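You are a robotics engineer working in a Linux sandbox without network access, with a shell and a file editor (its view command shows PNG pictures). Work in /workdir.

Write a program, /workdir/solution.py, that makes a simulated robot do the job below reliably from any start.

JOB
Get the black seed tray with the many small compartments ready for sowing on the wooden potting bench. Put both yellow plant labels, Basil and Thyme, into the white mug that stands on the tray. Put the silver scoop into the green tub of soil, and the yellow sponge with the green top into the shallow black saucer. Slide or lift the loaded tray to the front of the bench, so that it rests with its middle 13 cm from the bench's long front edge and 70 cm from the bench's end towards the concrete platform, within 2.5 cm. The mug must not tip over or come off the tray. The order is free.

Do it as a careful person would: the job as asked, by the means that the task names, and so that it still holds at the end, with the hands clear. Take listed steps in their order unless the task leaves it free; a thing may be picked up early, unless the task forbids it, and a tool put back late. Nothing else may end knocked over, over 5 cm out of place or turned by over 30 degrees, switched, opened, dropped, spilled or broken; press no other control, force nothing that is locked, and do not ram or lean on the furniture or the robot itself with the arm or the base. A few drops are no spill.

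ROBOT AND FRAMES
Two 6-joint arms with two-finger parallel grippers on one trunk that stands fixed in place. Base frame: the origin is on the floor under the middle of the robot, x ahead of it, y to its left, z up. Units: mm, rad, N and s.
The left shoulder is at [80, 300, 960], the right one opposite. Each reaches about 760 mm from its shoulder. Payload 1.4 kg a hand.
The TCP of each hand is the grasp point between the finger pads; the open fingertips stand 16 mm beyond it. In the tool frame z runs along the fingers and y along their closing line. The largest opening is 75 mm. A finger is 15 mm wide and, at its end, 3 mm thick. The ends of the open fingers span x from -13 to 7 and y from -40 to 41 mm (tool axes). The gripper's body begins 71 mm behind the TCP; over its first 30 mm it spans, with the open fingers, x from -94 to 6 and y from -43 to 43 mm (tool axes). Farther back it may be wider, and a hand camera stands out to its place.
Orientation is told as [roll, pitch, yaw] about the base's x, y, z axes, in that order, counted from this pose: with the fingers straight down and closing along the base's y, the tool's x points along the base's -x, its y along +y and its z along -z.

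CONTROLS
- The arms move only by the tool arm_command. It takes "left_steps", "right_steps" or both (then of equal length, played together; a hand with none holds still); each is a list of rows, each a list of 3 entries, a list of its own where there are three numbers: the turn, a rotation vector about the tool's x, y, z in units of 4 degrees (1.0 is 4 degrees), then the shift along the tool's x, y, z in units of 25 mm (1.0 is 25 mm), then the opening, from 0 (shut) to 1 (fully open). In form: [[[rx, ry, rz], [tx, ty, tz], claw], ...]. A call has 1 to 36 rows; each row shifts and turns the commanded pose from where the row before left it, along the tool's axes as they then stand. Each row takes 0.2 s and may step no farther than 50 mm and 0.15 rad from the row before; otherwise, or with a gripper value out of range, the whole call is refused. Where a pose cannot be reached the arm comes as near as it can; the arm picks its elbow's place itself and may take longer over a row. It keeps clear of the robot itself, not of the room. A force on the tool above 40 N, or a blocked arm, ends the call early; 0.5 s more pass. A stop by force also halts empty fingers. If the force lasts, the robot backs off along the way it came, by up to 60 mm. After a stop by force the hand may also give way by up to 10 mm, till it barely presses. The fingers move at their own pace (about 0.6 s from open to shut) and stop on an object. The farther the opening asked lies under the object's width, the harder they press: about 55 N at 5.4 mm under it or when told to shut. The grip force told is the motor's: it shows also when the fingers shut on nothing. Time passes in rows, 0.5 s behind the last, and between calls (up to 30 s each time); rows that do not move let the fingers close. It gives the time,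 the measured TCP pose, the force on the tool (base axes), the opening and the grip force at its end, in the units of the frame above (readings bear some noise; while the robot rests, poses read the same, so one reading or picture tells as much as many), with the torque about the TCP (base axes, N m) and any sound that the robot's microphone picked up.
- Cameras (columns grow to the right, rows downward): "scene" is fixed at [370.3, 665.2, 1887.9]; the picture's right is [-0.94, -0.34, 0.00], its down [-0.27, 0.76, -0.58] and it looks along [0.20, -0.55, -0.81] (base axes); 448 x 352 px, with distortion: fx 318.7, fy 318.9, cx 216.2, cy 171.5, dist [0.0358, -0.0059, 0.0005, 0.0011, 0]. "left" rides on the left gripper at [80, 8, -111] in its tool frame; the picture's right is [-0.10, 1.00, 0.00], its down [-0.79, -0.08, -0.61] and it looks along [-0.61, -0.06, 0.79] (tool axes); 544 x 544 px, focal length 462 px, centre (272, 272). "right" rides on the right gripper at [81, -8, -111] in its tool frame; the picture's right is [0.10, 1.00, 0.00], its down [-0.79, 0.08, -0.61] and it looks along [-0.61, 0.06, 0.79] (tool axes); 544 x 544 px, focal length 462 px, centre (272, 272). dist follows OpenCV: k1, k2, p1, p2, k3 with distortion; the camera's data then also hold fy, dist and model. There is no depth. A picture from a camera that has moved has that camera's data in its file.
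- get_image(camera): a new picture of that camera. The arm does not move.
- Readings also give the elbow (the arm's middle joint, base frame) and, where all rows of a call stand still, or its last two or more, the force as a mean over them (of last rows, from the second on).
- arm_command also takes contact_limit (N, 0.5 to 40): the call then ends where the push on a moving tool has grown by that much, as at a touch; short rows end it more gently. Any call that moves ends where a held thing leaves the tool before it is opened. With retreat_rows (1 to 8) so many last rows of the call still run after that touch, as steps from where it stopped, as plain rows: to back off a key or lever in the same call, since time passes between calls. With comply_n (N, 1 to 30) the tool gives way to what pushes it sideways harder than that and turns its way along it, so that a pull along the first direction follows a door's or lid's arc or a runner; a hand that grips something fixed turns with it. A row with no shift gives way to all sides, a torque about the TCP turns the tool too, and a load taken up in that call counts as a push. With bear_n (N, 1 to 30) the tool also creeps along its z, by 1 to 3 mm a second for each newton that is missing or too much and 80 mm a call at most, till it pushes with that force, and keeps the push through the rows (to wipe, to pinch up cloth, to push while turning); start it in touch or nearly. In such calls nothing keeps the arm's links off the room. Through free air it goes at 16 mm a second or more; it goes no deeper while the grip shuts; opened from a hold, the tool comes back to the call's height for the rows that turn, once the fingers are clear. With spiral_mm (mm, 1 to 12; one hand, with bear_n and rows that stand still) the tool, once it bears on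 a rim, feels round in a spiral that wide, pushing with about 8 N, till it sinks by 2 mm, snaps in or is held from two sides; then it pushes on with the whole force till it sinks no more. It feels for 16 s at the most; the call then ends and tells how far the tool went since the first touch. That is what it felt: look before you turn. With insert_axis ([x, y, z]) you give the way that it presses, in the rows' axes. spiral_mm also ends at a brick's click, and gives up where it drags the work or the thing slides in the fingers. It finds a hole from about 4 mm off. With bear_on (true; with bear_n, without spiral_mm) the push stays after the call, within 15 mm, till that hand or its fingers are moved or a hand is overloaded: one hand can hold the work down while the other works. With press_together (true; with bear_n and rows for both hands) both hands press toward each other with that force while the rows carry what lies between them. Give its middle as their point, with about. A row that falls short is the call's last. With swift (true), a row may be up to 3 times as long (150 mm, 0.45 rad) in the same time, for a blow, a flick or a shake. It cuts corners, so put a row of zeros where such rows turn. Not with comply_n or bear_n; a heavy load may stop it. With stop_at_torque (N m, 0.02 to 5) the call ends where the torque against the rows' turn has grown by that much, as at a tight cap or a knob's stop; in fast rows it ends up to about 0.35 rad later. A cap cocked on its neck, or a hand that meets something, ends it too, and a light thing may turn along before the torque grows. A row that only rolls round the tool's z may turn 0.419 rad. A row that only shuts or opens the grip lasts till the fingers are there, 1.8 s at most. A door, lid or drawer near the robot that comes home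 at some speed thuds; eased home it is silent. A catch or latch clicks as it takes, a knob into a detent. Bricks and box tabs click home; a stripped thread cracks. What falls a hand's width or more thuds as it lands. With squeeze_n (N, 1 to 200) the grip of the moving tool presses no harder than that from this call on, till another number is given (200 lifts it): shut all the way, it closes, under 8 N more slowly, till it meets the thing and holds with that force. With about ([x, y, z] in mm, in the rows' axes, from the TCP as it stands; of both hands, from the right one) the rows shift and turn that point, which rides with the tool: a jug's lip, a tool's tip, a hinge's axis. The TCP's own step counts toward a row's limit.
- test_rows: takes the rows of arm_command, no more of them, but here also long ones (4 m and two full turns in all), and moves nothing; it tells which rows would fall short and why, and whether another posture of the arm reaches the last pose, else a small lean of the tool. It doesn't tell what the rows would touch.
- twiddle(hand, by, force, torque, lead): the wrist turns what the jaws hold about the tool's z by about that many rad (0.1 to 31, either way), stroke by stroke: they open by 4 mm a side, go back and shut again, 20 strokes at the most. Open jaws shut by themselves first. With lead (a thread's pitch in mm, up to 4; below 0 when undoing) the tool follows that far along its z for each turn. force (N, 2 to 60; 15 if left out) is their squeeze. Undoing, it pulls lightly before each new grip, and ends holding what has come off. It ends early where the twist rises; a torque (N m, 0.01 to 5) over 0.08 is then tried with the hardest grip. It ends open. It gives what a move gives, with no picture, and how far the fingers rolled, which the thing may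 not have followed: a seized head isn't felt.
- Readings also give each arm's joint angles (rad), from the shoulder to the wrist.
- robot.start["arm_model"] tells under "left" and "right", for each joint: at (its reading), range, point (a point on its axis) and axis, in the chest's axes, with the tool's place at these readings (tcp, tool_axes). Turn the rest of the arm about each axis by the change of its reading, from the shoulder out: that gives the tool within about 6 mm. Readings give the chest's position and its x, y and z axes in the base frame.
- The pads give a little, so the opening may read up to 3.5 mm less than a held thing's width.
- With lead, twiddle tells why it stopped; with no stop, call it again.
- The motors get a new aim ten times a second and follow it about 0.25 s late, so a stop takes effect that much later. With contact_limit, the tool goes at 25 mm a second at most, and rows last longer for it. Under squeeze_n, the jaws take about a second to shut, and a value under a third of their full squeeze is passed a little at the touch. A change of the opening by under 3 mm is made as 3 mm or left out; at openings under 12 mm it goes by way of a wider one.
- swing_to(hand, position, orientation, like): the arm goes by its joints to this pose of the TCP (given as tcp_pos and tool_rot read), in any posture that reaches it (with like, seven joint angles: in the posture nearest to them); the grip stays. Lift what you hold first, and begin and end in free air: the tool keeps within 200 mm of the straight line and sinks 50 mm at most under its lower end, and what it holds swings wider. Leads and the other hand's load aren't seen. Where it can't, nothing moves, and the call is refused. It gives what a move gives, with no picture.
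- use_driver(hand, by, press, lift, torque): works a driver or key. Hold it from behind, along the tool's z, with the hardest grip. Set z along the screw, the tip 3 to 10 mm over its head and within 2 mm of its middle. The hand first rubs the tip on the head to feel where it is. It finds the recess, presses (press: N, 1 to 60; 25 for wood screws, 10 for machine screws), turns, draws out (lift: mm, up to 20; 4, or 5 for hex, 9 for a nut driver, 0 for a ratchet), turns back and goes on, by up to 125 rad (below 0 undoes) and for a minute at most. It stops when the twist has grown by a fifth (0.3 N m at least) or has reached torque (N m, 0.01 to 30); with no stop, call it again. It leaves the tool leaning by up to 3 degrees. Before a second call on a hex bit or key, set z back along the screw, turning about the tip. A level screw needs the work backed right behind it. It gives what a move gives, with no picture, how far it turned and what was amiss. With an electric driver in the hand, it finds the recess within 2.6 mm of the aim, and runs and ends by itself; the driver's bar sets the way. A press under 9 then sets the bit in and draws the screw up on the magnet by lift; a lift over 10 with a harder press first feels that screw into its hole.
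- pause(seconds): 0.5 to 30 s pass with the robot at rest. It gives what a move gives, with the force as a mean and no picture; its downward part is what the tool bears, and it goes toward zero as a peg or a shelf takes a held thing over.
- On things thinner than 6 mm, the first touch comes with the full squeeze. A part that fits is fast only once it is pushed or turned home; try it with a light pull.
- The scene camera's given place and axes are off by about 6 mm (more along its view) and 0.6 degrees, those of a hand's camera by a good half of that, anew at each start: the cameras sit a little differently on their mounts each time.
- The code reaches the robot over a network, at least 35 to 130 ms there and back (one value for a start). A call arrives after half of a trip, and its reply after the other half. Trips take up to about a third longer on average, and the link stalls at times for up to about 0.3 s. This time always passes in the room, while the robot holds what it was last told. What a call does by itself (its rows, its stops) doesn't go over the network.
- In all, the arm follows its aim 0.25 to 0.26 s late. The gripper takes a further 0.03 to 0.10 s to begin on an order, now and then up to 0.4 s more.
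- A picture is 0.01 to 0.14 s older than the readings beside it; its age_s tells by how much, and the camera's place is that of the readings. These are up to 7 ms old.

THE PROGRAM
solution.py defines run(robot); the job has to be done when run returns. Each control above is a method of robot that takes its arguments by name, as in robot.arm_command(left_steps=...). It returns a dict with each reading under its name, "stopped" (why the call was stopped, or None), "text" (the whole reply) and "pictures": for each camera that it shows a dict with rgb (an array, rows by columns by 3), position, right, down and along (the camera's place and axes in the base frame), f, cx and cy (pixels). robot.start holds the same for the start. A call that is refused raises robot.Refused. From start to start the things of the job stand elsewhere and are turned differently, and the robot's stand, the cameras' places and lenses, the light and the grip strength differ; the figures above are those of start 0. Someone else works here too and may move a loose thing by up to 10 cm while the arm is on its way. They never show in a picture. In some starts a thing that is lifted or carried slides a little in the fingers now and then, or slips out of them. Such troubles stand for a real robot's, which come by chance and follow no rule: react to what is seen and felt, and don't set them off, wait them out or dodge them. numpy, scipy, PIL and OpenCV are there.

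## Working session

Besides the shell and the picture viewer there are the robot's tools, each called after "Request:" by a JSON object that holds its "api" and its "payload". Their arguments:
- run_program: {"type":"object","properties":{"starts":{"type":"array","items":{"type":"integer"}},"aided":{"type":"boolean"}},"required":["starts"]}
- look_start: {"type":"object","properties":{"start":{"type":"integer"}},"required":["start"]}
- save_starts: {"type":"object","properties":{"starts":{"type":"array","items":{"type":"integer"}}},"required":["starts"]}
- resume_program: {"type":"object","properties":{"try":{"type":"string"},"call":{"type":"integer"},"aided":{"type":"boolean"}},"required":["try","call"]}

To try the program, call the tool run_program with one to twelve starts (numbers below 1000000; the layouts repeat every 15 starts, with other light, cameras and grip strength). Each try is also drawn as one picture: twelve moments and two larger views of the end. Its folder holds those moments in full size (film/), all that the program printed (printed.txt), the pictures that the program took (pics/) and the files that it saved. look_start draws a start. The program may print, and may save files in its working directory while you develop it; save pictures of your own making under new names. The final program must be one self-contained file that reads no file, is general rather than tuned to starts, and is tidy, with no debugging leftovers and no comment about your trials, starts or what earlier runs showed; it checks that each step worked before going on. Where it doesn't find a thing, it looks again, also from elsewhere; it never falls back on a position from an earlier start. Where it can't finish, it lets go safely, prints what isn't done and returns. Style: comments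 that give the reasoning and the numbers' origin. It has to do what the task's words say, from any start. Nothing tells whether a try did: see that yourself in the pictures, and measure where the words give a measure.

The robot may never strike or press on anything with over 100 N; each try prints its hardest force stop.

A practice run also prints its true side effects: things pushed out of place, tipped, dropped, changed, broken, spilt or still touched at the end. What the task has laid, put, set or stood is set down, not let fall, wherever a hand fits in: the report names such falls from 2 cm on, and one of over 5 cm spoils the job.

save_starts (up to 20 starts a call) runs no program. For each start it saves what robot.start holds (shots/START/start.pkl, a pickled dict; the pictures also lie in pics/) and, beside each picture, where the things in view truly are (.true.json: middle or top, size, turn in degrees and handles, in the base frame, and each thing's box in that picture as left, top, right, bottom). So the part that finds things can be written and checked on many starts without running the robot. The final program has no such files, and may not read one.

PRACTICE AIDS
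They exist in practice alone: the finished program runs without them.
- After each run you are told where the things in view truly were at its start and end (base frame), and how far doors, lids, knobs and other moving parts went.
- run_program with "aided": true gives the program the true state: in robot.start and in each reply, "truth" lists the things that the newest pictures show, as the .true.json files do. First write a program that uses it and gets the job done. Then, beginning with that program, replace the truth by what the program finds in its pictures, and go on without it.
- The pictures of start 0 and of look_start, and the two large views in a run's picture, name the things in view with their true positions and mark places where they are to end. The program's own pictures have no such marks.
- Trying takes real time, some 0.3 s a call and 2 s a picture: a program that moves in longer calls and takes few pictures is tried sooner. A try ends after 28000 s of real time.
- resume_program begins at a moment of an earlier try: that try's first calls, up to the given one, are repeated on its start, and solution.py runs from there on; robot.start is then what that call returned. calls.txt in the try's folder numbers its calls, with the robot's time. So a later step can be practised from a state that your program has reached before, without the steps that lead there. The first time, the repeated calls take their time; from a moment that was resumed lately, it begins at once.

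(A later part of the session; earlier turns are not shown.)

```bash
cd /workdir/dev; cat src/a_geometry.py src/b_survey.py
```

```text
"""Get the seed tray ready for sowing.

The arms' readings are off by degrees, so the hand cameras are located on the bench's wood grain
instead (Survey), and everything is found and handled in that frame. Things are found by laying
their known shapes over the colours of the pictures. Each grip is chosen from many by the reach
and the room that it needs, and each thing is looked at again just before it is touched, since it
may have been moved. After any trouble, and at the end, the whole bench is looked over afresh.

Lengths are in mm; angles are in rad, but yaw, tilt, spin and the like are in degrees.
"""
import collections
import contextlib
import copy
import itertools
from typing import NamedTuple

import cv2
import numpy as np
from scipy.spatial.distance import cdist
from scipy.spatial.transform import Rotation

BENCH_Z, BOARD = 880.0, 48.0         # height and thickness of the bench top, as measured
UP = np.array([0.0, 0.0, 1.0])


class Failed(Exception):
    """A step could not be done."""


TROUBLE = Failed, cv2.error, ValueError      # the last two come of a picture that shows nothing usable


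# ---------------------------------------------------------------- rotations and kinematics

FINGERS_DOWN = np.diag([-1.0, 1.0, -1.0])


def rot(vector):
    return Rotation.from_rotvec(vector).as_matrix()


def rot_vector(matrix):
    return Rotation.from_matrix(matrix).as_rotvec()


def turn(axis, angle):
    """Rotation by an angle (rad) about axis 0, 1 or 2."""
    i, j = (axis + 1) % 3, (axis + 2) % 3
    matrix = np.eye(3)
    matrix[i, i] = matrix[j, j] = np.cos(angle)
    matrix[j, i] = np.sin(angle)
    matrix[i, j] = -matrix[j, i]
    return matrix


def skew(v):
    """Cross-product matrix of a vector, or of each of several."""
    return np.cross(np.eye(3), np.asarray(v)[..., None, :])


def attitude(yaw, tilt, spin=0.0):
    """Tool axes (degrees): fingers swung by tilt from straight down towards the heading yaw,
    then spun about themselves. Without spin they close level, and the camera trails behind."""
    yaw, tilt, spin = np.radians([yaw, tilt, spin])
    return turn(2, yaw) @ turn(1, -tilt) @ FINGERS_DOWN @ turn(2, spin)


def heading(yaw):
    """The level unit vector at a yaw."""
    return np.array([np.cos(np.radians(yaw)), np.sin(np.radians(yaw)), 0.0])


def bearing(vector):
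    """The yaw of a vector."""
    return float(np.degrees(np.arctan2(vector[1], vector[0])))


def wrap(degrees, period=360.0):
    return (degrees + period / 2) % period - period / 2


def at(xy, z):
    return np.array([xy[0], xy[1], z], float)


# Link lengths and joint ranges, from robot.start["arm_model"]. The joints are: swivel, shoulder,
# elbow, wrist pitch, wrist yaw, roll; the elbow is straight at a reading of ELBOW_BEND.
SWIVEL = {"left": np.array([60.0, 300.0, 960.0]), "right": np.array([60.0, -300.0, 960.0])}
SHOULDER_AHEAD, UPPER_ARM, FOREARM, WRIST_LINK, ELBOW_BEND = 20.0, 264.0, 252.2, 73.8, 0.2403
WRIST = np.array([-44.1, 0.0, -166.7])       # where the yaw and roll axes meet, tool axes
JOINT_LOW = np.array([-2.5, -1.536, 0.24, -1.536, -1.536, -2.059])
JOINT_HIGH = np.array([2.5, 2.059, 3.054, 1.536, 1.536, 2.059])


def skeleton(side, q):
    """A point on each joint's axis, the axes, and the tool's pose."""
    plane = turn(2, q[0])
    upper, fore, link = q[1], q[1] + q[2] - ELBOW_BEND, q[1] + q[2] + q[3]
    points = [SWIVEL[side]]
    for length, angle in ((SHOULDER_AHEAD, np.pi / 2), (UPPER_ARM, upper), (FOREARM, fore),
                          (WRIST_LINK, link), (0.0, 0.0)):
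        points.append(points[-1] + length * plane @ [np.sin(angle), 0.0, np.cos(angle)])
    pitched = plane @ turn(1, link)
    R = pitched @ turn(0, q[4]) @ turn(2, q[5])
    axes = [UP, plane[:, 1], plane[:, 1], plane[:, 1], pitched[:, 0], R[:, 2]]
    return np.array(points), np.array(axes), (points[-1] - R @ WRIST, R)


def joints(side, p, R):
    """Joint angles for a tool pose, and how far (rad) they stay inside their ranges.
    That slack is negative for a pose out of reach."""
    w = p + R @ WRIST - SWIVEL[side]
    swivel = np.arctan2(w[1], w[0])
    M = turn(2, -swivel) @ R
    link = np.arctan2(M[0, 2], M[2, 2]) % (2 * np.pi)
    ahead = np.hypot(w[0], w[1]) - SHOULDER_AHEAD - WRIST_LINK * np.sin(link)
    above = w[2] - WRIST_LINK * np.cos(link)
    cosine = (ahead ** 2 + above ** 2 - UPPER_ARM ** 2 - FOREARM ** 2) / (2 * UPPER_ARM * FOREARM)
    bend = np.arccos(np.clip(cosine, -1, 0.985))                # the elbow stays 10 degrees bent
    upper = np.arctan2(ahead, above) - np.arctan2(FOREARM * np.sin(bend),
                                                  UPPER_ARM + FOREARM * np.cos(bend))
    q = np.array([swivel, upper, bend + ELBOW_BEND, link - upper - bend - ELBOW_BEND,
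                  np.arcsin(np.clip(-M[1, 2], -1, 1)), np.arctan2(M[1, 0], M[1, 1])])
    slack = np.minimum(q - JOINT_LOW, JOINT_HIGH - q)
    slack[2] = min(JOINT_HIGH[2] - q[2], 1.5 * (1 - cosine))    # 0.1 is 9 mm short of a straight elbow
    return q, float(slack.min())


def within_reach(side, pose):
    """The pose itself, or the nearest one that the arm can take."""
    q = joints(side, *pose)[0]
    return skeleton(side, np.clip(q, JOINT_LOW + 0.01, JOINT_HIGH - 0.01))[2]


# ---------------------------------------------------------------- pictures

def blur(image, sigma):
    return cv2.GaussianBlur(np.asarray(image, np.float32), (0, 0), sigma)


def ramp(value, low, high):
    """0 at low, 1 at high, straight between them."""
    return np.clip((value - low) / (high - low), 0, 1).astype(np.float32)


def disc(radius):
    return cv2.getStructuringElement(cv2.MORPH_ELLIPSE, (2 * radius + 1, 2 * radius + 1))


class Grid:
    """A level raster: columns run along x, rows along y."""

    def __init__(self, centre, half, step):
        half = np.broadcast_to(half, 2)
        self.origin, self.step = np.asarray(centre, float)[:2] - half, step
        self.size = tuple(int(n) for n in np.ceil(2 * half / step))

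    def points(self, z):
        column, row = np.meshgrid(np.arange(self.size[0]), np.arange(self.size[1]))
        xy = self.to_world(np.stack([column, row], -1))
        return np.dstack([xy, np.full(column.shape, float(z))])

    def to_world(self, cell):
        return self.origin + np.asarray(cell) * self.step

    def to_cell(self, xy):
        return (np.asarray(xy)[..., :2] - self.origin) / self.step


class Camera:
    """A pinhole at c, with axes R (columns: right, down, along)."""

    def __init__(self, c, R, f, centre):
        self.c, self.R, self.f, self.centre = c, R, f, centre

    def project(self, points):
        """Pixels of points; those beside or behind the camera land far outside the picture."""
        local = (np.asarray(points, float) - self.c) @ self.R
        depth = np.maximum(local[..., 2:], np.abs(local[..., :2]).max(-1, keepdims=True) / 4 + 1e-3)
        return local[..., :2] / depth * self.f + self.centre

    def rays(self, pixels):
        """Directions in the camera's axes."""
        xy = (np.asarray(pixels, float) - self.centre) / self.f
        return np.concatenate([xy, np.ones_like(xy[..., :1])], -1)

    def on_level(self, pixels, z):
        """Where the pixels' rays meet the height z."""
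        d = self.rays(pixels) @ self.R.T
        return self.c + d * ((z - self.c[2]) / np.minimum(d[..., 2:], -1e-3))

    def sample(self, image, points):
        """An image of this view, read at an array (rows x columns) of points; 0 outside."""
        pixels = self.project(points).astype(np.float32)
        return cv2.remap(image, pixels[..., 0], pixels[..., 1], cv2.INTER_LINEAR)


# ---------------------------------------------------------------- locating the hands on the wood grain

# The hand cameras' axes in the tool frame and the pixels near which the open fingertips show,
# from the robot's description. TIP is the point of a finger that stands highest in the picture.
MOUNT_AXES = {side: Rotation.from_matrix([[0.098 * s, -0.787, -0.610], [0.995, 0.077 * s, 0.060 * s],
                                          [0.0, -0.612, 0.790]]).as_matrix()
              for side, s in (("left", -1), ("right", 1))}
MOUNT_PLACE = {"left": np.array([80.3, 7.8, -111.1]), "right": np.array([80.3, -7.8, -111.1])}
TIP = np.array([7.0, 38.75, 12.0])
# Outline of what an open gripper hides, as seen by the right camera; the left one's is its mirror.
GRIPPER_OUTLINE = np.array([(0, 320), (95, 250), (132, 178), (166, 178), (168, 270), (150, 412),
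                            (280, 420), (282, 475), (372, 482), (370, 250), (384, 198), (418, 198),
                            (460, 268), (544, 335), (544, 544), (0, 544)])


class View(Camera):
    """A hand camera's picture, with the arm's reading and the grain's features."""

    def __init__(self, picture, side, reading, opening):
        axes = np.array([picture["right"], picture["down"], picture["along"]], float).T
        super().__init__(np.array(picture["position"], float), axes, picture["f"],
                         np.array([picture["cx"], picture["cy"]]) - 0.5)      # pixel centres are whole
        self.rgb = np.asarray(picture["rgb"])
        self.side, self.reading, self.opening = side, reading, opening
        self.located = False
        hidden = np.zeros(self.rgb.shape[:2], np.uint8)
        for closed in (0.0, 0.5, 1.0):       # the fingers move inward by 1.65 px for each mm shut
            outline = GRIPPER_OUTLINE.astype(float)
            inward = np.where(outline[:, 0] < 290, 1, -1) * (outline[:, 0] % 544 > 0)
            outline[:, 0] += inward * closed * (75 - opening) * 1.65
            cv2.fillPoly(hidden, [outline.astype(np.int32)], 1)
        self.free = 1 - (hidden if side == "right" else hidden[:, ::-1])

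    def hide(self, balls):
        """Leaves out the pixels behind balls (x, y, z, radius), such as those round the other arm."""
        self.free = self.free.copy()
        depths = (balls[:, :3] - self.c) @ self.R[:, 2]
        for pixel, depth, radius in zip(self.project(balls[:, :3]), depths, balls[:, 3]):
            if depth > radius:
                cv2.circle(self.free, tuple(int(n) for n in pixel), int(self.f * radius / depth), 0, -1)

    def sort_colours(self):
        """How much each pixel (0 to 255) is of each colour. Exposure and tint vary even within
        a picture, so most colours are judged against the wood round about. Each ramp spans the
        gap between the values of one material and those of the others."""
        r, g, b = blur(self.rgb, 0.8).transpose(2, 0, 1)
        pixels = np.dstack(np.meshgrid(np.arange(544), np.arange(544)))
        # Surely wood: what lies over the bench, is light, and has no strong colour.
        seed = (self.free > 0) & (self.on_level(pixels, BENCH_Z)[..., 0] > 430)
        seed &= (r > g - 3) & (g < b + 62) & (g < 1.9 * b) & (r > 0.55 * np.percentile(r, 97))

        def round_about(value, where, usual):        # a local mean; usual stands in where no wood shows
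            small = cv2.resize(np.dstack([value * where, where]).astype(np.float32), (68, 68),
                               interpolation=cv2.INTER_AREA)
            usual = small.sum((0, 1)) + np.float32([usual, 1])
            field = cv2.resize(blur(small, 5) + 0.02 * usual / usual[1], (544, 544))
            return field[..., 0] / field[..., 1]

        tinted = seed & (r > b + 18)
        washed_out = seed & (g > 248)        # in the lamp's glare the wood is all but white
        light, chroma = r / round_about(r, tinted, 200), (r - b) / round_about(r - b, tinted, 65)
        green = ramp((g - np.maximum(r, b)) / (g + 15), 0.04, 0.11)
        blue = ramp((b - np.maximum(r, g)) / (b + 15), 0.08, 0.18)
        yellow = ramp(g - b - round_about(g - b, tinted | washed_out, 35), 13, 31) * (1 - green)
        # Yellow in the shade differs from wood only by its depth of colour and its hue.
        depth, hue = (g - b) / (g + 5), (g - b) / np.maximum(r - b, 10)
        ochre = (ramp(depth - round_about(depth, tinted, 0.25), 0.1, 0.2)
                 * ramp(hue - round_about(hue, tinted, 0.5), 0.02, 0.07))
        sponge = np.maximum(green + yellow, ochre)
        plain = (1 - sponge) * (1 - blue)
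        black = plain * ramp(light, 0.85, 0.65) * ramp(chroma, 0.45, 0.28)
        silver = plain * ramp(light, 0.45, 0.6) * ramp(chroma / np.minimum(light, 1), 0.75, 0.5)
        silver *= 1 - ramp(g, 248, 254) * ramp(b, 248, 236)      # washed-out wood still lacks some blue
        wood = plain * ramp(light, 0.4, 0.5) * ramp(chroma, 0.25, 0.42)
        # The mug's rim is a thin dark line that is bluer than what lies on either side.
        ridge = cv2.morphologyEx(np.log((b + 12) / (np.maximum(r, g) + 12)), cv2.MORPH_TOPHAT, disc(7))
        rim = ramp(ridge, 0.05, 0.3) * ramp(g / (cv2.dilate(g, disc(5)) + 1), 0.95, 0.8)
        # The tray's ribs are lighter than the cells between them.
        ribs = ramp(cv2.morphologyEx(np.log(g + 12), cv2.MORPH_TOPHAT, disc(12)), 0.05, 0.4)
        shares = dict(green=green, blue=blue, yellow=yellow, black=black, silver=silver, wood=wood,
                      sponge=sponge, metal=np.minimum(silver + black, 1), rim=rim,
                      ribs=ribs * ramp(light, 1.0, 0.8))
        self.likeness = {name: (255 * share * self.free).astype(np.uint8) for name, share in shares.items()}

    def find_grain(self, front):
        """SIFT features of the wood, taken from above so that they match across viewpoints.
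        Wood that shows before x = front may be the bench's apron or shelf, and is left out."""
        self.pixels, self.descriptors = np.zeros((0, 2)), None
        wood = (self.likeness["wood"] > 127).astype(np.float32)
        wood = cv2.erode(cv2.morphologyEx(wood, cv2.MORPH_CLOSE, disc(3)) * self.free, disc(4))
        row, column = np.nonzero(wood[::8, ::8])
        ground = self.on_level(np.c_[column, row] * 8, BENCH_Z)
        ground = ground[self.resolves(ground) & (ground[:, 0] > front)]
        if len(ground) < 60:
            return
        low, high = ground.min(0)[:2] - 10, ground.max(0)[:2] + 10
        grid = Grid((low + high) / 2, (high - low) / 2, 0.7)
        points = grid.points(BENCH_Z)
        mask = (self.sample(wood, points) > 0.99) & self.resolves(points) & (points[..., 0] > front)
        mask = mask.astype(np.float32)
        grey = self.sample(np.log(self.rgb[..., 1:].mean(2, dtype=np.float32) + 10), points)

        def smooth(image, sigma):
            return blur(image * mask, sigma) / (blur(mask, sigma) + 1e-6)

        # The grain is what varies over 1 to 6 mm; it is brought to one contrast in light and shade.
        detail = (smooth(grey, 1) - smooth(grey, 8)) * mask
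        detail /= np.sqrt(smooth(detail ** 2, 16) + 1e-5)
        image = np.clip(128 + 40 * detail, 0, 255).astype(np.uint8)
        sift = cv2.SIFT_create(3000, contrastThreshold=0.02)
        found = sift.detect(image, cv2.erode(mask, disc(3)).astype(np.uint8))
        keys = list({key.pt: key for key in found}.values())
        for key in keys:
            key.angle = 0.0          # all pictures are turned alike, so the features need not be
        if keys:
            keys, self.descriptors = sift.compute(image, keys)
            xy = grid.to_world([key.pt for key in keys])
            self.pixels = self.project(np.c_[xy, np.full(len(xy), BENCH_Z)])

    def resolves(self, points):
        """Whether the grain shows there: a pixel is at most 2.2 mm long on the bench."""
        squared = ((points - self.c) ** 2).sum(-1)
        return squared < 2.2 * self.f * max(self.c[2] - BENCH_Z, 1)


class Survey:
    """Finds the true poses of all hand pictures together, and with them each arm's errors.

    Two pictures of the same grain must agree on the bench's plane, and each pose must agree with
    its reading plus a smooth error, which is linear in the terms of error_terms()."""

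    # Expected sizes: joint offsets, turns of the hand alone (rad), shifts (mm), sag with reach.
    TERM_SIZE = np.r_[[0.012] * 6, [0.02, 0.06, 0.06, 0.06], [0.01] * 3, [5.0] * 9, [0.01] * 3]
    POSE_NOISE = np.r_[[1.2] * 3, [0.004] * 3]       # play in the joints, mm and rad
    PIXEL_NOISE = 1.0

    def __init__(self):
        self.views, self.pairs = [], []
        self.mount = dict(MOUNT_PLACE)
        self.front = 500.0               # grain counts from this x on, till the bench's edge is known
        self.anchors = []
        self.error = {side: np.zeros(len(self.TERM_SIZE)) for side in SWIVEL}

    @staticmethod
    def error_terms(side, p, R):
        """Columns: shift and turn of the tool for a unit of each source of error."""
        points, axes, _ = skeleton(side, joints(side, p, R)[0])
        twist = np.hstack([np.cross(axes, p - points), axes]).T
        link = np.array([axes[4], axes[3], np.cross(axes[4], axes[3])]).T
        turns = np.hstack([axes[[0, 3, 4, 5]].T, R])
        shifts = np.hstack([np.eye(3), link, R])
        load = np.linalg.norm((points[-1] + p)[:2] / 2 - points[1:4, :2], axis=1) / 400
        return np.hstack([twist, np.vstack([0 * turns, turns]), np.vstack([shifts, 0 * shifts]),
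                          twist[:, 1:4] * load])

    def to_true(self, side, p, R):
        e = self.error_terms(side, p, R) @ self.error[side]
        return p + e[:3], rot(e[3:]) @ R

    def to_reading(self, side, p, R):
        guess = p, R
        for _ in range(3):
            e = self.error_terms(side, *guess) @ self.error[side]
            guess = p - e[:3], rot(-e[3:]) @ R
        return guess

    def tool_of(self, view):
        R = view.R @ MOUNT_AXES[view.side].T
        return view.c - R @ self.mount[view.side], R

    def add(self, view, hidden):
        """Ties a picture to the five earlier ones that share the most grain with it."""
        p, R = self.to_true(view.side, *view.reading)
        view.c, view.R = p + R @ self.mount[view.side], R @ MOUNT_AXES[view.side]
        view.hide(hidden)
        view.terms = self.error_terms(view.side, *view.reading)
        view.sort_colours()
        view.find_grain(self.front)
        if len(view.pixels) >= 30:
            ground = view.on_level(view.pixels, BENCH_Z)
            shared = [(other.sample(other.free, ground[None])[0] * other.resolves(ground)).sum()
                      if len(other.pixels) >= 30 else 0 for other in self.views]
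            for index in np.argsort(shared)[::-1][:5]:
                if shared[index] > 30:
                    self.match(view, ground, index)
        self.views.append(view)
        self.solve()
        while self.pairs:            # a pair that no poses can reconcile was matched wrongly
            misfit = [np.median(np.abs(self.transfer(self.views[i], self.views[j], *points)[1]))
                      for i, j, *points in self.pairs]
            if max(misfit) < 0.55:       # of the noise; wrong pairs come to about 0.7
                break
            del self.pairs[int(np.argmax(misfit))]
            self.solve()

    def match(self, view, ground, index):
        """Pairs two pictures if 18 features agree on one plane, far more than do by chance."""
        other = self.views[index]
        theirs = other.on_level(other.pixels, BENCH_Z)
        near = cdist(ground, theirs) < 70                       # 6 degrees twice over, at 300 mm
        found = cv2.BFMatcher().knnMatch(view.descriptors, other.descriptors, 2, near.astype(np.uint8))
        pairs = np.array([(best[0].queryIdx, best[0].trainIdx) for best in found
                          if len(best) == 2 and best[0].distance < 0.8 * best[1].distance], int)
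        if len(pairs) < 18:
            return
        inliers = cv2.findHomography(ground[pairs[:, 0], :2], theirs[pairs[:, 1], :2], cv2.RANSAC, 1.2)[1]
        pairs = pairs[inliers[:, 0] > 0]
        if len(pairs) >= 18:
            pairs = pairs[np.linspace(0, len(pairs) - 1, min(len(pairs), 80)).astype(int)]
            self.pairs.append((len(self.views), index, view.rays(view.pixels[pairs[:, 0]]),
                               other.pixels[pairs[:, 1]]))
            view.located = other.located = True

    def solve(self):
        """Gauss-Newton over six numbers for each picture and the errors of both arms."""
        count, terms = 6 * len(self.views), len(self.TERM_SIZE)
        slots = {side: count + terms * k + np.arange(terms) for k, side in enumerate(SWIVEL)}
        for _ in range(12):
            H, g = np.zeros((count + 2 * terms,) * 2), np.zeros(count + 2 * terms)

            def fold_in(columns, J, residual):
                H[np.ix_(columns, columns)] += J.T @ J
                g[columns] += J.T @ residual

            for side in SWIVEL:
                fold_in(slots[side], np.diag(1 / self.TERM_SIZE), self.error[side] / self.TERM_SIZE)
            for k, view in enumerate(self.views):
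                p, R = self.tool_of(view)
                residual = np.r_[p - view.reading[0], rot_vector(R @ view.reading[1].T)]
                residual = (residual - view.terms @ self.error[view.side]) / self.POSE_NOISE
                J = np.hstack([np.eye(6), -view.terms])
                J[:3, 3:6] = -skew(p - view.c)
                trust = (1 + (residual ** 2).mean() / 4) ** -0.5     # a hand that presses is bent
                fold_in(np.r_[6 * k:6 * k + 6, slots[view.side]],
                        trust * J / self.POSE_NOISE[:, None], trust * residual)
            for k, place in enumerate(self.anchors):
                fold_in(np.r_[6 * k:6 * k + 2], np.eye(2), self.views[k].c[:2] - place)
            for i, j, rays, pixels in self.pairs:
                fold_in(np.r_[6 * i:6 * i + 6, 6 * j:6 * j + 6],
                        *self.transfer(self.views[i], self.views[j], rays, pixels))
            step = -np.linalg.solve(H, g)
            for view, change in zip(self.views, step[:count].reshape(-1, 6)):
                view.c, view.R = view.c + change[:3], rot(change[3:]) @ view.R
            for side in SWIVEL:
                self.error[side] = self.error[side] + step[slots[side]]
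            if np.abs(step[:count]).max() < 0.05:
                break

    def transfer(self, a, b, rays, pixels):
        """Jacobian and residual of grain points carried from picture a over the bench into b."""
        d = rays @ a.R.T
        lever = d * ((BENCH_Z - a.c[2]) / d[:, 2:])
        seen = a.c + lever - b.c
        local = seen @ b.R
        xy = local[:, :2] / local[:, 2:]
        residual = xy * b.f + b.centre - pixels
        to_pixel = np.concatenate([np.broadcast_to(np.eye(2), (len(d), 2, 2)), -xy[:, :, None]], 2)
        to_pixel = to_pixel @ b.R.T * (b.f / local[:, 2])[:, None, None]
        on_plane = to_pixel @ (np.eye(3) - (d / d[:, 2:])[:, :, None] * UP)
        J = np.concatenate([on_plane, -on_plane @ skew(lever), -to_pixel, to_pixel @ skew(seen)], 2)
        # A far pixel of a spreads over several near ones of b; stray matches are weighed down.
        noise = self.PIXEL_NOISE * np.maximum(1, np.linalg.norm(lever, axis=1) / local[:, 2])
        weight = 1 / np.sqrt(noise ** 2 + (residual ** 2).sum(1))
        return (J * weight[:, None, None]).reshape(-1, 12), (residual * weight[:, None]).ravel()

    def anchor(self):
        """Keeps the frame from drifting along the bench as more pictures come in."""
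        self.anchors = [view.c[:2].copy() for view in self.views]

    def calibrate_mount(self, side):
        """The camera sits some mm off its given place; the open fingertips show by how much."""
        views = [view for view in self.views if view.side == side and view.opening > 74]
        # The dark fingers are the one thing that stays dark in all pictures.
        brightest = np.max([view.rgb[..., 0] for view in views], 0).astype(np.float32)
        rays = []
        for sign in (-1, 1):
            local = (TIP * [1, sign, 1] - MOUNT_PLACE[side]) @ MOUNT_AXES[side]
            u, v = (local[:2] / local[2] * views[0].f + views[0].centre).astype(int)
            window = brightest[v - 35:v + 45, u - 35:u + 35]
            finger = window < (np.median(window[:10]) + np.percentile(window[-15:], 15)) / 2
            _, labels, stats, _ = cv2.connectedComponentsWithStats(finger.astype(np.uint8))
            row, column = np.nonzero(labels == 1 + np.argmax(stats[1:, cv2.CC_STAT_AREA]))
            pixel = [u - 35 + column[row < row.min() + 6].mean(), v - 35 + row.min()]
            rays.append(MOUNT_AXES[side] @ views[0].rays(pixel))
        depths = np.linalg.lstsq(np.c_[-rays[0], rays[1]], [0, 2 * TIP[1], 0], rcond=None)[0]
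        place = TIP * [1, 0, 1] - (depths[0] * rays[0] + depths[1] * rays[1]) / 2
        if np.linalg.norm(place - MOUNT_PLACE[side]) < 14:      # four times the usual error
            self.mount[side] = place
            self.solve()
```

```bash
cd /workdir/dev; cat src/c_things.py src/d_hand.py
```

```text
# ---------------------------------------------------------------- the things and their shapes

def outline(half_u, half_v, corner, z, middle=0.0):
    """Points round a level rounded rectangle."""
    angle = np.radians(np.add.outer([0, 90, 180, 270], np.linspace(0, 90, 7)).ravel())
    u = middle + np.repeat([1, -1, -1, 1], 7) * (half_u - corner) + corner * np.cos(angle)
    v = np.repeat([1, 1, -1, -1], 7) * (half_v - corner) + corner * np.sin(angle)
    return np.c_[u, v, np.full(len(u), float(z))]


def slab(half_u, half_v, corner, low, high, middle=0.0, taper=0.0):
    """A body with that outline at its top, and narrower by taper at its foot."""
    foot = outline(half_u - taper, half_v - taper, max(corner - taper, 1), low, middle)
    return np.vstack([foot, outline(half_u, half_v, corner, high, middle)])


def sections(*rows):
    """A body given by half-round or round cross-sections: place along it, radius, axis height, top."""
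    angle = np.radians(np.arange(0, 360, 22.5))
    return np.vstack([np.c_[np.full(len(angle), u), radius * np.cos(angle),
                            np.minimum(axis + radius * np.sin(angle), top)]
                      for u, radius, axis, top in rows])


def outside_box(u, v, half_u, half_v, corner):
    """Signed distance from a rounded rectangle."""
    a, b = np.abs(u) - half_u + corner, np.abs(v) - half_v + corner
    return np.hypot(np.maximum(a, 0), np.maximum(b, 0)) + np.minimum(np.maximum(a, b), 0) - corner


class Thing:
    """Something that stands at a flat pose (x, y, yaw in degrees) on the level z.

    Its shape, as measured, in its own axes u, v, up:
      colour, parts  what it shows as, and the convex bodies of that colour
      lines          a kind of line on it and points along such lines, where these place it finely
      blocks         the room it takes: (middle along u, half u, half v, corner radius, height)
      balls          (u, v, up, radius) round it, for when it is carried
      period         the turn after which it looks the same (0 if it is round)
    The agreement() with the pictures that it takes, mostly half or less of what it gives in plain view:
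      enough         to count as found
      still          to count as still there, in a close look that shows a part of it
    Its handling:
      clear          height over the grip at which the fingertips are just above the thing
      press          how far under the grip to aim, so that the fingertips bear on the bench
      squeeze, give  grip force (N), and how far the opening may then differ from its width
      seat           how far under its place to aim, so that it rests before it is let go
      tops           points to drag it by, with the fingers tilted by drag_tilt at most
      drags          how far it may be dragged at a time
    """
    period, level, lines, drags = 360, BENCH_Z, None, (40, 80, 120, 160)

    def __init__(self, pose, z=None, axes=None):
        self.pose = np.array(pose, float)
        self.z = self.level if z is None else z
        self.axes = turn(2, np.radians(self.yaw)) if axes is None else axes

    @classmethod
    def in_space(cls, frame):
        """One that need not stand level."""
        return cls(at(frame[0], bearing(frame[1][:, 0])), frame[0][2], frame[1])

    @property
    def xy(self):
        return self.pose[:2]

    @property
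    def yaw(self):
        return self.pose[2]

    def frame(self):
        return at(self.xy, self.z), self.axes

    def moved(self, shift, turned=(0, 0, 0)):
        """The thing after a shift, and a turn (a rotation vector in degrees) on the spot."""
        p, R = self.frame()
        return self.in_space((p + shift, rot(np.radians(turned)) @ R))

    def to_world(self, points):
        p, R = self.frame()
        return p + np.asarray(points, float) @ R.T

    def bodies(self):
        return [self.to_world(part) for part in self.parts]

    def outside(self, points, flat=False):
        """Distance of points from the thing (flat: from its ground plan); negative within."""
        p, R = self.frame()
        u, v, height = np.moveaxis((points - p) @ R, -1, 0)
        gaps = []
        for middle, half_u, half_v, corner, top in self.blocks:
            side, above = outside_box(u - middle, v, half_u, half_v, corner), height - top
            gaps.append(side if flat else np.where((side > 0) & (above > 0), np.hypot(side, above),
                                                   np.maximum(side, above)))
        return np.min(gaps, 0)


class Vessel(Thing):
    """Round and open at the top. hollow: the wall's radius at its floor and at its rim, and the
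    heights of both. some: the share of its mouth from which a thing shows in it; a label that
    stands edge on fills 2 %."""
    period, some = 0, 0.012

    def outside(self, points, flat=False):
        if flat:
            return super().outside(points, flat)
        foot, mouth, floor, rim = self.hollow
        radius, height = np.linalg.norm(points[..., :2] - self.xy, axis=-1), points[..., 2] - self.z
        wall = np.array([mouth - foot, rim - floor])
        share = np.clip(((radius - foot) * wall[0] + (height - floor) * wall[1]) / (wall @ wall), 0, 1)
        from_wall = np.hypot(radius - foot - share * wall[0], height - floor - share * wall[1]) - 2
        return np.where(radius < foot, np.minimum(from_wall, height - floor), from_wall)


class Label(Thing):
    """It points from the stem's tip to the head. Being flat and of one colour, it matches its shape
    almost fully, which tells it from other yellow things."""
    name, colour, enough, still = "label", "yellow", 0.75, 0.6
    clear, press, squeeze, give, seat = 12, 10, 15, 4, 0
    tops = [(28, 0, 2), (35, 20, 2), (35, -20, 2), (-5, 0, 2), (-38, 0, 2)]
    drag_tilt = 40       # tilted further, the fingers touch it beside their pads and slide over it
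    blocks = [(34.75, 17.75, 31, 5, 2), (-12.5, 40, 5.5, 4, 2)]
    parts = [slab(half_u, half_v, corner, 0, top, middle) for middle, half_u, half_v, corner, top in blocks]
    balls = np.array([(u, v, 1, 2) for u in (19, 35, 51) for v in (-29, 0, 29)]
                     + [(u, 0, 1, 2) for u in (-51, -30, -5)])


class Stray(Label):
    """A label that has slipped and does not lie flat on the bench: it lies on the tray or across
    the mug's mouth, or leans in a cell. Part of it may be hidden."""
    enough, still = 0.65, 0.25
    clear, press, give = 30, 0, 12

    def outside(self, points, flat=False):
        """Unlike what stands on the bench, it has room beneath it."""
        below = -(points - self.frame()[0]) @ self.axes[:, 2]
        return np.maximum(super().outside(points), below)


class Sponge(Thing):
    """It squashes, so it is held lightly, and the opening says little."""
    name, colour, enough, still, period = "sponge", "sponge", 0.4, 0.55, 180
    clear, press, squeeze, give, seat = 35, 0, 8, 35, 5
    tops, drag_tilt = [(0, 0, 32)], 55
    blocks = [(0, 45, 30, 3, 32)]
    parts = [slab(45, 30, 3, 0, 32)]
    balls = np.array(list(itertools.product((-39, -13, 13, 39), (-24, -12, 0, 12, 24), (8, 16, 25), [8])))


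class Saucer(Vessel):
    name, colour, enough, still, hollow = "saucer", "black", 0.45, 0.5, (64, 75, 4, 23)
    tops = [(0, 0, 4)] + [at(radius * heading(yaw), 4) for radius in (20, 40) for yaw in range(0, 360, 60)]
    drag_tilt, drags = 40, range(20, 80, 10)
    blocks = [(0, 78, 78, 78, 25)]
    parts = [slab(77, 77, 77, 0, 25, taper=13)]
    balls = np.array([(*at(66 * heading(yaw), 12), 12) for yaw in range(0, 360, 15)])


class Tub(Vessel):
    name, colour, enough, still, hollow = "tub", "green", 0.4, 0.4, (75, 94, 14, 90)
    some = 0.04          # the scoop fills a tenth or more
    blocks = [(0, 98, 98, 98, 92)]
    parts = [slab(97, 97, 97, 0, 91, taper=25)]


SCOOP_RISE = 0.147       # slope of the scoop's handle when it lies on the bench


class Scoop(Thing):
    """It points from the blade's tip to the handle. It takes the full squeeze, as its weight lies
    well ahead of the grip."""
    name, colour, enough = "scoop", "silver", 0.15
    clear, press, squeeze, give, seat = 32, 0, 55, 8, 10
    blocks = [(-46, 63, 37, 15, 41), (60, 50, 14, 10, 39)]
    parts = [sections((-109, 10, 10, 6), (-95, 26, 26, 16), (-65, 35, 35, 32), (17, 37, 37, 41)),
             sections((17, 7, 19, 99), (85, 11, 28, 99), (103, 9, 30, 99), (109, 4, 30, 99))]
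    balls = np.array([(-105, 0, 5, 5), (-92, 22, 13, 5), (-92, -22, 13, 5), (-60, 0, 20, 20), (0, 0, 20, 20)]
                     + [(u, v, 32, 8) for u in (-60, 10) for v in (-30, 30)]
                     + [(u, 0, 15.5 + SCOOP_RISE * u, 10) for u in range(30, 106, 10)])


class Handle(Thing):
    """From close by, the scoop's blade mirrors the wood, and only its handle can be made out."""
    colour, still, parts = "metal", 0.2, Scoop.parts[1:]
    blade = np.array([(u, v, 22, 22) for u in (-100, -70, -40, -20, 0) for v in (-25, 0, 25)])


class Tray(Thing):
    """Six cells by four. Its plastic is thin, so it is held lightly."""
    name, colour, enough, still, period = "tray", "black", 0.35, 0.12, 180
    clear, press, squeeze, give = 24, 0, 12, 9
    blocks = [(0, 165, 110, 4, 50)]
    parts = [slab(164, 109, 4, 0, 49, taper=18)]
    ribs_u, ribs_v = np.arange(-3, 4) * 53.2, np.arange(-2, 3) * 52.5
    lines = "ribs", np.array([(u, v, 49.5) for u in ribs_u[1:-1] for v in np.arange(-105, 106, 3)]
                             + [(u, v, 49.5) for v in ribs_v[1:-1] for u in np.arange(-160, 161, 3)])


class Ribs(Tray):
    """The tray for what reaches into its cells. The walls are 5 mm thick at the top, and more below."""

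    def outside(self, points):
        u, v, height = np.moveaxis((points - self.frame()[0]) @ self.axes, -1, 0)
        across = np.minimum(np.abs(u[..., None] - self.ribs_u).min(-1), np.abs(v[..., None] - self.ribs_v).min(-1))
        return np.maximum(across - 2.5 - 0.12 * np.maximum(50 - height, 0), super().outside(points))

    def cell(self, points):
        """The numbers of the cells that points lie in or over; 0 beside the tray."""
        u, v, _ = np.moveaxis((points - self.frame()[0]) @ self.axes, -1, 0)
        column, row = np.digitize(u, self.ribs_u) % 7, np.digitize(v, self.ribs_v) % 5
        return (column + 7 * row) * (column * row > 0)


class Mug(Vessel):
    """It is found by its blue rim."""
    name, colour, enough, still, hollow, level = "mug", "rim", 0.08, 0.07, (41, 42, 3, 78), BENCH_Z + 50
    blocks = [(0, 45, 45, 45, 80)]
    parts = [np.array([at(43.2 * heading(angle), 78.5) for angle in range(0, 360, 4)])]
    lines = "rim", parts[0]


class Brush(Thing):
    """Not part of the job, but tall, and it lies next to the saucer."""
    name, colour, enough, period = "brush", "blue", 0.4, 180
    blocks = [(0, 145, 22, 10, 78)]
    parts = [slab(142, 11, 10, 50, 76)]


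class FullMug(Thing):
    """The room to leave round the mug for its handle and the labels in it."""
    level, colour = Mug.level, None
    blocks = [(0, 60, 60, 60, 112), (0, 76, 76, 76, 75)]
    parts = [slab(52, 52, 52, 0, 104, taper=10)]


class Ear(Thing):
    """The mug's handle, about the mug's middle; arc runs along the outside of it."""
    level, colour = Mug.level, "silver"
    blocks = [(58, 19, 8, 6, 72)]
    arc = np.array([(48 + 24 * np.cos(angle), 0, 42 + 24 * np.sin(angle)) for angle in np.arange(-1, 1.1, 0.1)])


class FullTub(Thing):
    """The room to leave round the tub for the scoop's handle."""
    blocks = [(0, 135, 135, 135, 145)]


class Backdrop(Thing):
    """The pots, bottle, jug and fan along the back of the bench, seen from the bench's corner."""
    blocks = [(480, 150, 1500, 1, 300)]


# ---------------------------------------------------------------- moving an arm
# A pose is a pair (place, axes).

def compose(a, b):
    return a[0] + a[1] @ b[0], a[1] @ b[1]


def inverse(a):
    return -a[1].T @ a[0], a[1].T


def shifted(pose, shift):
    return pose[0] + shift, pose[1]


def backed_off(pose, length):
    return shifted(pose, -length * pose[1][:, 2])


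def between(a, b, share):
    return a[0] + (b[0] - a[0]) * share, a[1] @ rot(rot_vector(a[1].T @ b[1]) * share)


def distance(a, b):
    """Shift (mm) and turn (rad) between two poses."""
    return np.linalg.norm(a[0] - b[0]), np.linalg.norm(rot_vector(a[1].T @ b[1]))


def straight(a, b, step):
    """Poses from a to b. A turn counts as at 280 mm, so that 42 mm keep to a row's 0.15 rad."""
    shift, angle = distance(a, b)
    count = int(max(1, np.ceil(shift / step), np.ceil(angle * 280 / step)))
    return [between(a, b, k / count) for k in range(1, count + 1)]


# Balls (x, y, z, radius; tool axes) that enclose the hand, measured from pictures of it.
# A finger's y counts from its pad.
FINGER = np.array([(-6, 2, 13, 2.5), (4, 2, 13, 2.5), (2, 4, -5, 5), (0, 8, -25, 7), (-3, 16, -50, 10),
                   (-21, 4, -3, 4), (-37, 5, -20, 5), (-52, 6, -37, 6), (-15, 14, -22, 6), (-25, 28, -50, 8)])
BODY = np.array([(x, y, -70, 17) for x in (-86, -48, -8) for y in (-35, 0, 35)]
                + [(-42, 0, z, 32) for z in (-110, -140, -170)] + [(-112, 0, -170, 42)]
                + [(85, 0, -117, 17), (50, 0, -120, 12), (15, 0, -120, 12)])


def hand_balls(opening):
    finger = FINGER + [0, opening / 2, 0, 0]
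    return np.vstack([BODY, finger, finger * [1, -1, 1, 1]])


def placed(balls, pose):
    return np.c_[pose[0] + balls[:, :3] @ pose[1].T, balls[:, 3]]


def room(pose, balls, obstacles, bench=True):
    """The narrowest gap between balls that ride on a pose and the bench or the obstacles."""
    points = placed(balls, pose)[:, :3]
    gaps = [thing.outside(points) for thing in obstacles] + [points[:, 2] - BENCH_Z] * bench
    return float((np.array(gaps) - balls[:, 3]).min()) if gaps else np.inf


def tight(margin, least, ample):
    """A surcharge of up to 20 on a plan whose margin is not ample; infinite under the least."""
    return np.inf if margin < least else 20 * max(0.0, (ample - margin) / (ample - least))


def cheapest(options, *surcharges):
    """Of (cost, option) pairs, the lowest cost with surcharges, and its option (None if there is none)."""
    best = np.inf, None
    for cost, option in sorted(options, key=lambda item: item[0]):
        for surcharge in surcharges:
            if cost < best[0]:
                cost += surcharge(option)
        if cost < best[0]:
            best = cost, option
    return best


class Arm:
    """The balls round an arm (its links are some 80 mm thick) and what it holds, with the tool at a pose."""

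    def __init__(self, hand, pose):
        points = skeleton(hand.side, joints(hand.side, *pose)[0])[0]
        links = np.vstack([np.linspace(a, b, 7) for a, b in zip(points[1:4], points[2:5])])
        self.balls = np.vstack([np.c_[links, np.full(len(links), 42)], placed(hand.balls(), pose)])

    def outside(self, points):
        return (cdist(points, self.balls[:, :3]) - self.balls[:, 3]).min(1)

    def gap(self, other):
        return (self.outside(other.balls[:, :3]) - other.balls[:, 3]).min()


class Grip(NamedTuple):
    """A way to hold a kind of thing."""
    kind: type
    pose: tuple          # of the tool, in the thing's axes
    opening: float       # to come with
    width: float         # that the fingers should then find

    def tool(self, frame):
        return compose(frame, self.pose)

    def frame(self, tool):
        return compose(tool, inverse(self.pose))

    def load(self):
        """The thing's balls in the tool's axes."""
        return placed(self.kind.balls, inverse(self.pose))


class Hand:
    """One arm. It takes true poses; aim is the pose commanded, in the terms of the arm's readings."""

    def __init__(self, robot, side):
        self.robot, self.side, self.survey = robot, side, Survey()
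        self.reply = robot.start
        self.aim = self.reading()
        self.claw = 1.0
        self.bias = np.zeros(3)          # what the last picture showed beyond the survey's model
        self.held = None                 # the Grip on what it holds
        self.taken_at = None             # its pose when it took that

    def reading(self):
        R = Rotation.from_euler("xyz", self.reply[f"{self.side}_tool_rot"]).as_matrix()
        return np.array(self.reply[f"{self.side}_tcp_pos"], float), R @ FINGERS_DOWN

    def to_true(self, pose):
        return shifted(self.survey.to_true(self.side, *pose), self.bias)

    def to_reading(self, pose):
        return self.survey.to_reading(self.side, *shifted(pose, -self.bias))

    def pose(self):
        return self.to_true(self.reading())

    @property
    def opening(self):
        return self.reply[f"{self.side}_opening"]

    def balls(self):
        own = hand_balls(self.opening)
        return own if self.held is None else np.vstack([own, self.held.load()])

    def strain(self, *poses):
        """The surcharge for poses that leave the joints less than 3 to 10 degrees for corrections."""
        if any(joints(self.side, *pose)[1] < -0.2 for pose in poses):     # a quick test for most
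            return np.inf
        return tight(min(joints(self.side, *self.to_reading(pose))[1] for pose in poses), 0.05, 0.18)

    def follow(self, path, rest=0, **options):
        """Runs through poses as the arm reads them, then rests for some rows.
        The rows' units are 4 degrees and 25 mm, and a call takes 36 of them."""
        rows, (p, R) = [], self.aim
        for pose in path:
            next_p, next_R = within_reach(self.side, pose)
            rows.append([(np.degrees(rot_vector(R.T @ next_R)) / 4).tolist(),
                         (R.T @ (next_p - p) / 25).tolist(), self.claw])
            p, R = next_p, next_R
        rows += [[[0, 0, 0], [0, 0, 0], self.claw]] * rest
        for first in range(0, len(rows), 36):
            steps = {f"{self.side}_steps": rows[first:first + 36]}
            try:
                self.reply = self.robot.arm_command(**steps, **options)
            except self.robot.Refused as refusal:
                self.aim = self.reading()
                raise Failed(f"a move of the {self.side} arm was refused: {refusal}") from refusal
            if self.reply["stopped"] or any("out of reach" in key for key in self.reply):
                self.aim = self.reading()
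                raise Failed(f"the {self.side} arm was stopped: {self.reply['stopped'] or 'out of reach'}")
        self.aim = p, R

    def move(self, pose, step=15):
        """Aims straight for a pose, by step mm a row."""
        self.follow(straight(self.aim, self.to_reading(pose), step), rest=1)

    def advance(self, pose, step=6):
        """Moves on from where the tool is, keeping the lead that its aim has over it."""
        want, have = self.to_reading(pose), self.reading()
        aim = self.aim[0] + want[0] - have[0], want[1] @ have[1].T @ self.aim[1]
        self.follow(straight(self.aim, aim, step), rest=2)

    def settle(self, pose, within=2.0, tries=3):
        """Friction leaves the tool some mm off its aim: aim past the target by what is missing,
        or a little less, as a joint that breaks loose overshoots."""
        for _ in range(tries):
            shift, angle = distance(pose, self.pose())
            if shift < within and angle < within / 100:
                break
            self.advance(between(self.pose(), pose, 0.85))

    def relax(self):
        """Takes the lead out of the aim, so that the arm does not spring when it lets go."""
        self.follow(straight(self.aim, self.reading(), 8), rest=1)

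    def astray(self):
        """After a stop, what the arm was last told is only guessed. An empty hand near the
        shoulder rests within 10 mm and a degree of its aim, unless that guess was wrong."""
        shift, angle = distance(self.aim, self.reading())
        return shift > 13 or angle > 0.03

    def level(self):
        """Pressing on the bench tips the wrist; this brings both fingertips back to one height."""
        for _ in range(3):
            p, R = self.pose()
            if abs(R[2, 1]) < 0.005:     # under 0.4 mm across the open fingers
                break
            axis = np.cross(UP, R[:, 1])
            self.advance((p, rot(R[2, 1] * axis) @ R))

    def joint_path(self, stations, step):
        """Tool poses along straight lines between sets of joint angles; the hand is some 600 mm out."""
        path, last = [], self.aim
        for a, b in zip(stations, stations[1:]):
            count = int(np.abs((b - a) * [1, 1, 1, 0.7, 0.7, 0.6]).max() * 600 / step) + 1
            for k in range(1, count + 1):
                pose = skeleton(self.side, a + (b - a) * k / count)[2]
                path += straight(last, pose, step)
                last = pose
        return path

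    def travel(self, goal, obstacles, step=32):
        """Goes by the joints, over high poses if the direct way comes too close to something."""
        start, (end, slack) = joints(self.side, *self.aim)[0], joints(self.side, *self.to_reading(goal))
        if slack < 0:
            raise Failed("a pose is out of reach")
        start, balls = np.clip(start, JOINT_LOW + 0.01, JOINT_HIGH - 0.01), self.balls()
        ends = [(pose[0], room(pose, balls, obstacles) - 3) for pose in (self.to_true(self.aim), goal)]

        def wanted(pose):        # a moving arm strays by up to 20 mm; near a tight end less has to do
            return min(20, *(gap + 0.15 * np.linalg.norm(pose[0] - place) for place, gap in ends))

        def inside(q):
            return np.clip(q, JOINT_LOW + 0.1, JOINT_HIGH - 0.1)

        def raised(q, pitch):    # the shoulder drawn back lifts the hand and brings it nearer
            return inside(q + [0, -pitch, 0, 0.4 * pitch, 0, 0])

        def moved(q, up, back):
            way = up * UP - back * heading(np.degrees(q[0]))
            return inside(joints(self.side, *shifted(skeleton(self.side, q)[2], way))[0])

        routes = [[]]
        for pitch in (0.1, 0.2, 0.35, 0.5):
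            routes += [[raised((start + end) / 2, pitch)], [raised(start, pitch), raised(end, pitch)]]
        ways = [(0, 0), (60, 0), (130, 0), (40, 70), (110, 110)]
        routes += [[moved(start, *out), moved(end, *back)] for out, back in itertools.product(ways, ways)]
        best = -np.inf, None
        for route in routes:
            path = self.joint_path([start, *route, end], step)
            poses = [self.to_true(pose) for pose in path]
            gaps, needs = np.transpose([(room(pose, balls, obstacles), wanted(pose)) for pose in poses])
            if (gaps >= np.minimum(needs, 6)).all():
                best = max(best, ((gaps - needs).min(), path), key=lambda item: item[0])
            if best[0] >= 0:
                break
        note("route", [k for k, r in enumerate(routes) if r is route], best[0], [end[1] for end in ends])
        if best[1] is None:
            raise Failed(f"the {self.side} arm has no free way")
        self.follow(best[1], rest=2)

    def grip(self, opening, rest=5, **options):
        """Five rows are the second that the fingers may take."""
        self.claw = float(np.clip(opening / 75, 0, 1))
        self.follow([], rest, **options)

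    def still_holds(self):
        """Whether the fingers, given time to shut on nothing, stay as wide as what they took."""
        self.follow([], rest=2)
        if abs(self.opening - self.held.width) > self.held.kind.give:
            self.held = None
        return self.held is not None

    def look(self, hidden=np.zeros((0, 4))):
        """Takes a picture, which also tells where the hand truly is."""
        picture = self.robot.get_image(camera=self.side)["pictures"][self.side]
        view = View(picture, self.side, self.reading(), self.opening)
        self.survey.add(view, hidden)
        self.bias = self.survey.tool_of(view)[0] - self.survey.to_true(self.side, *view.reading)[0]
        return view
```

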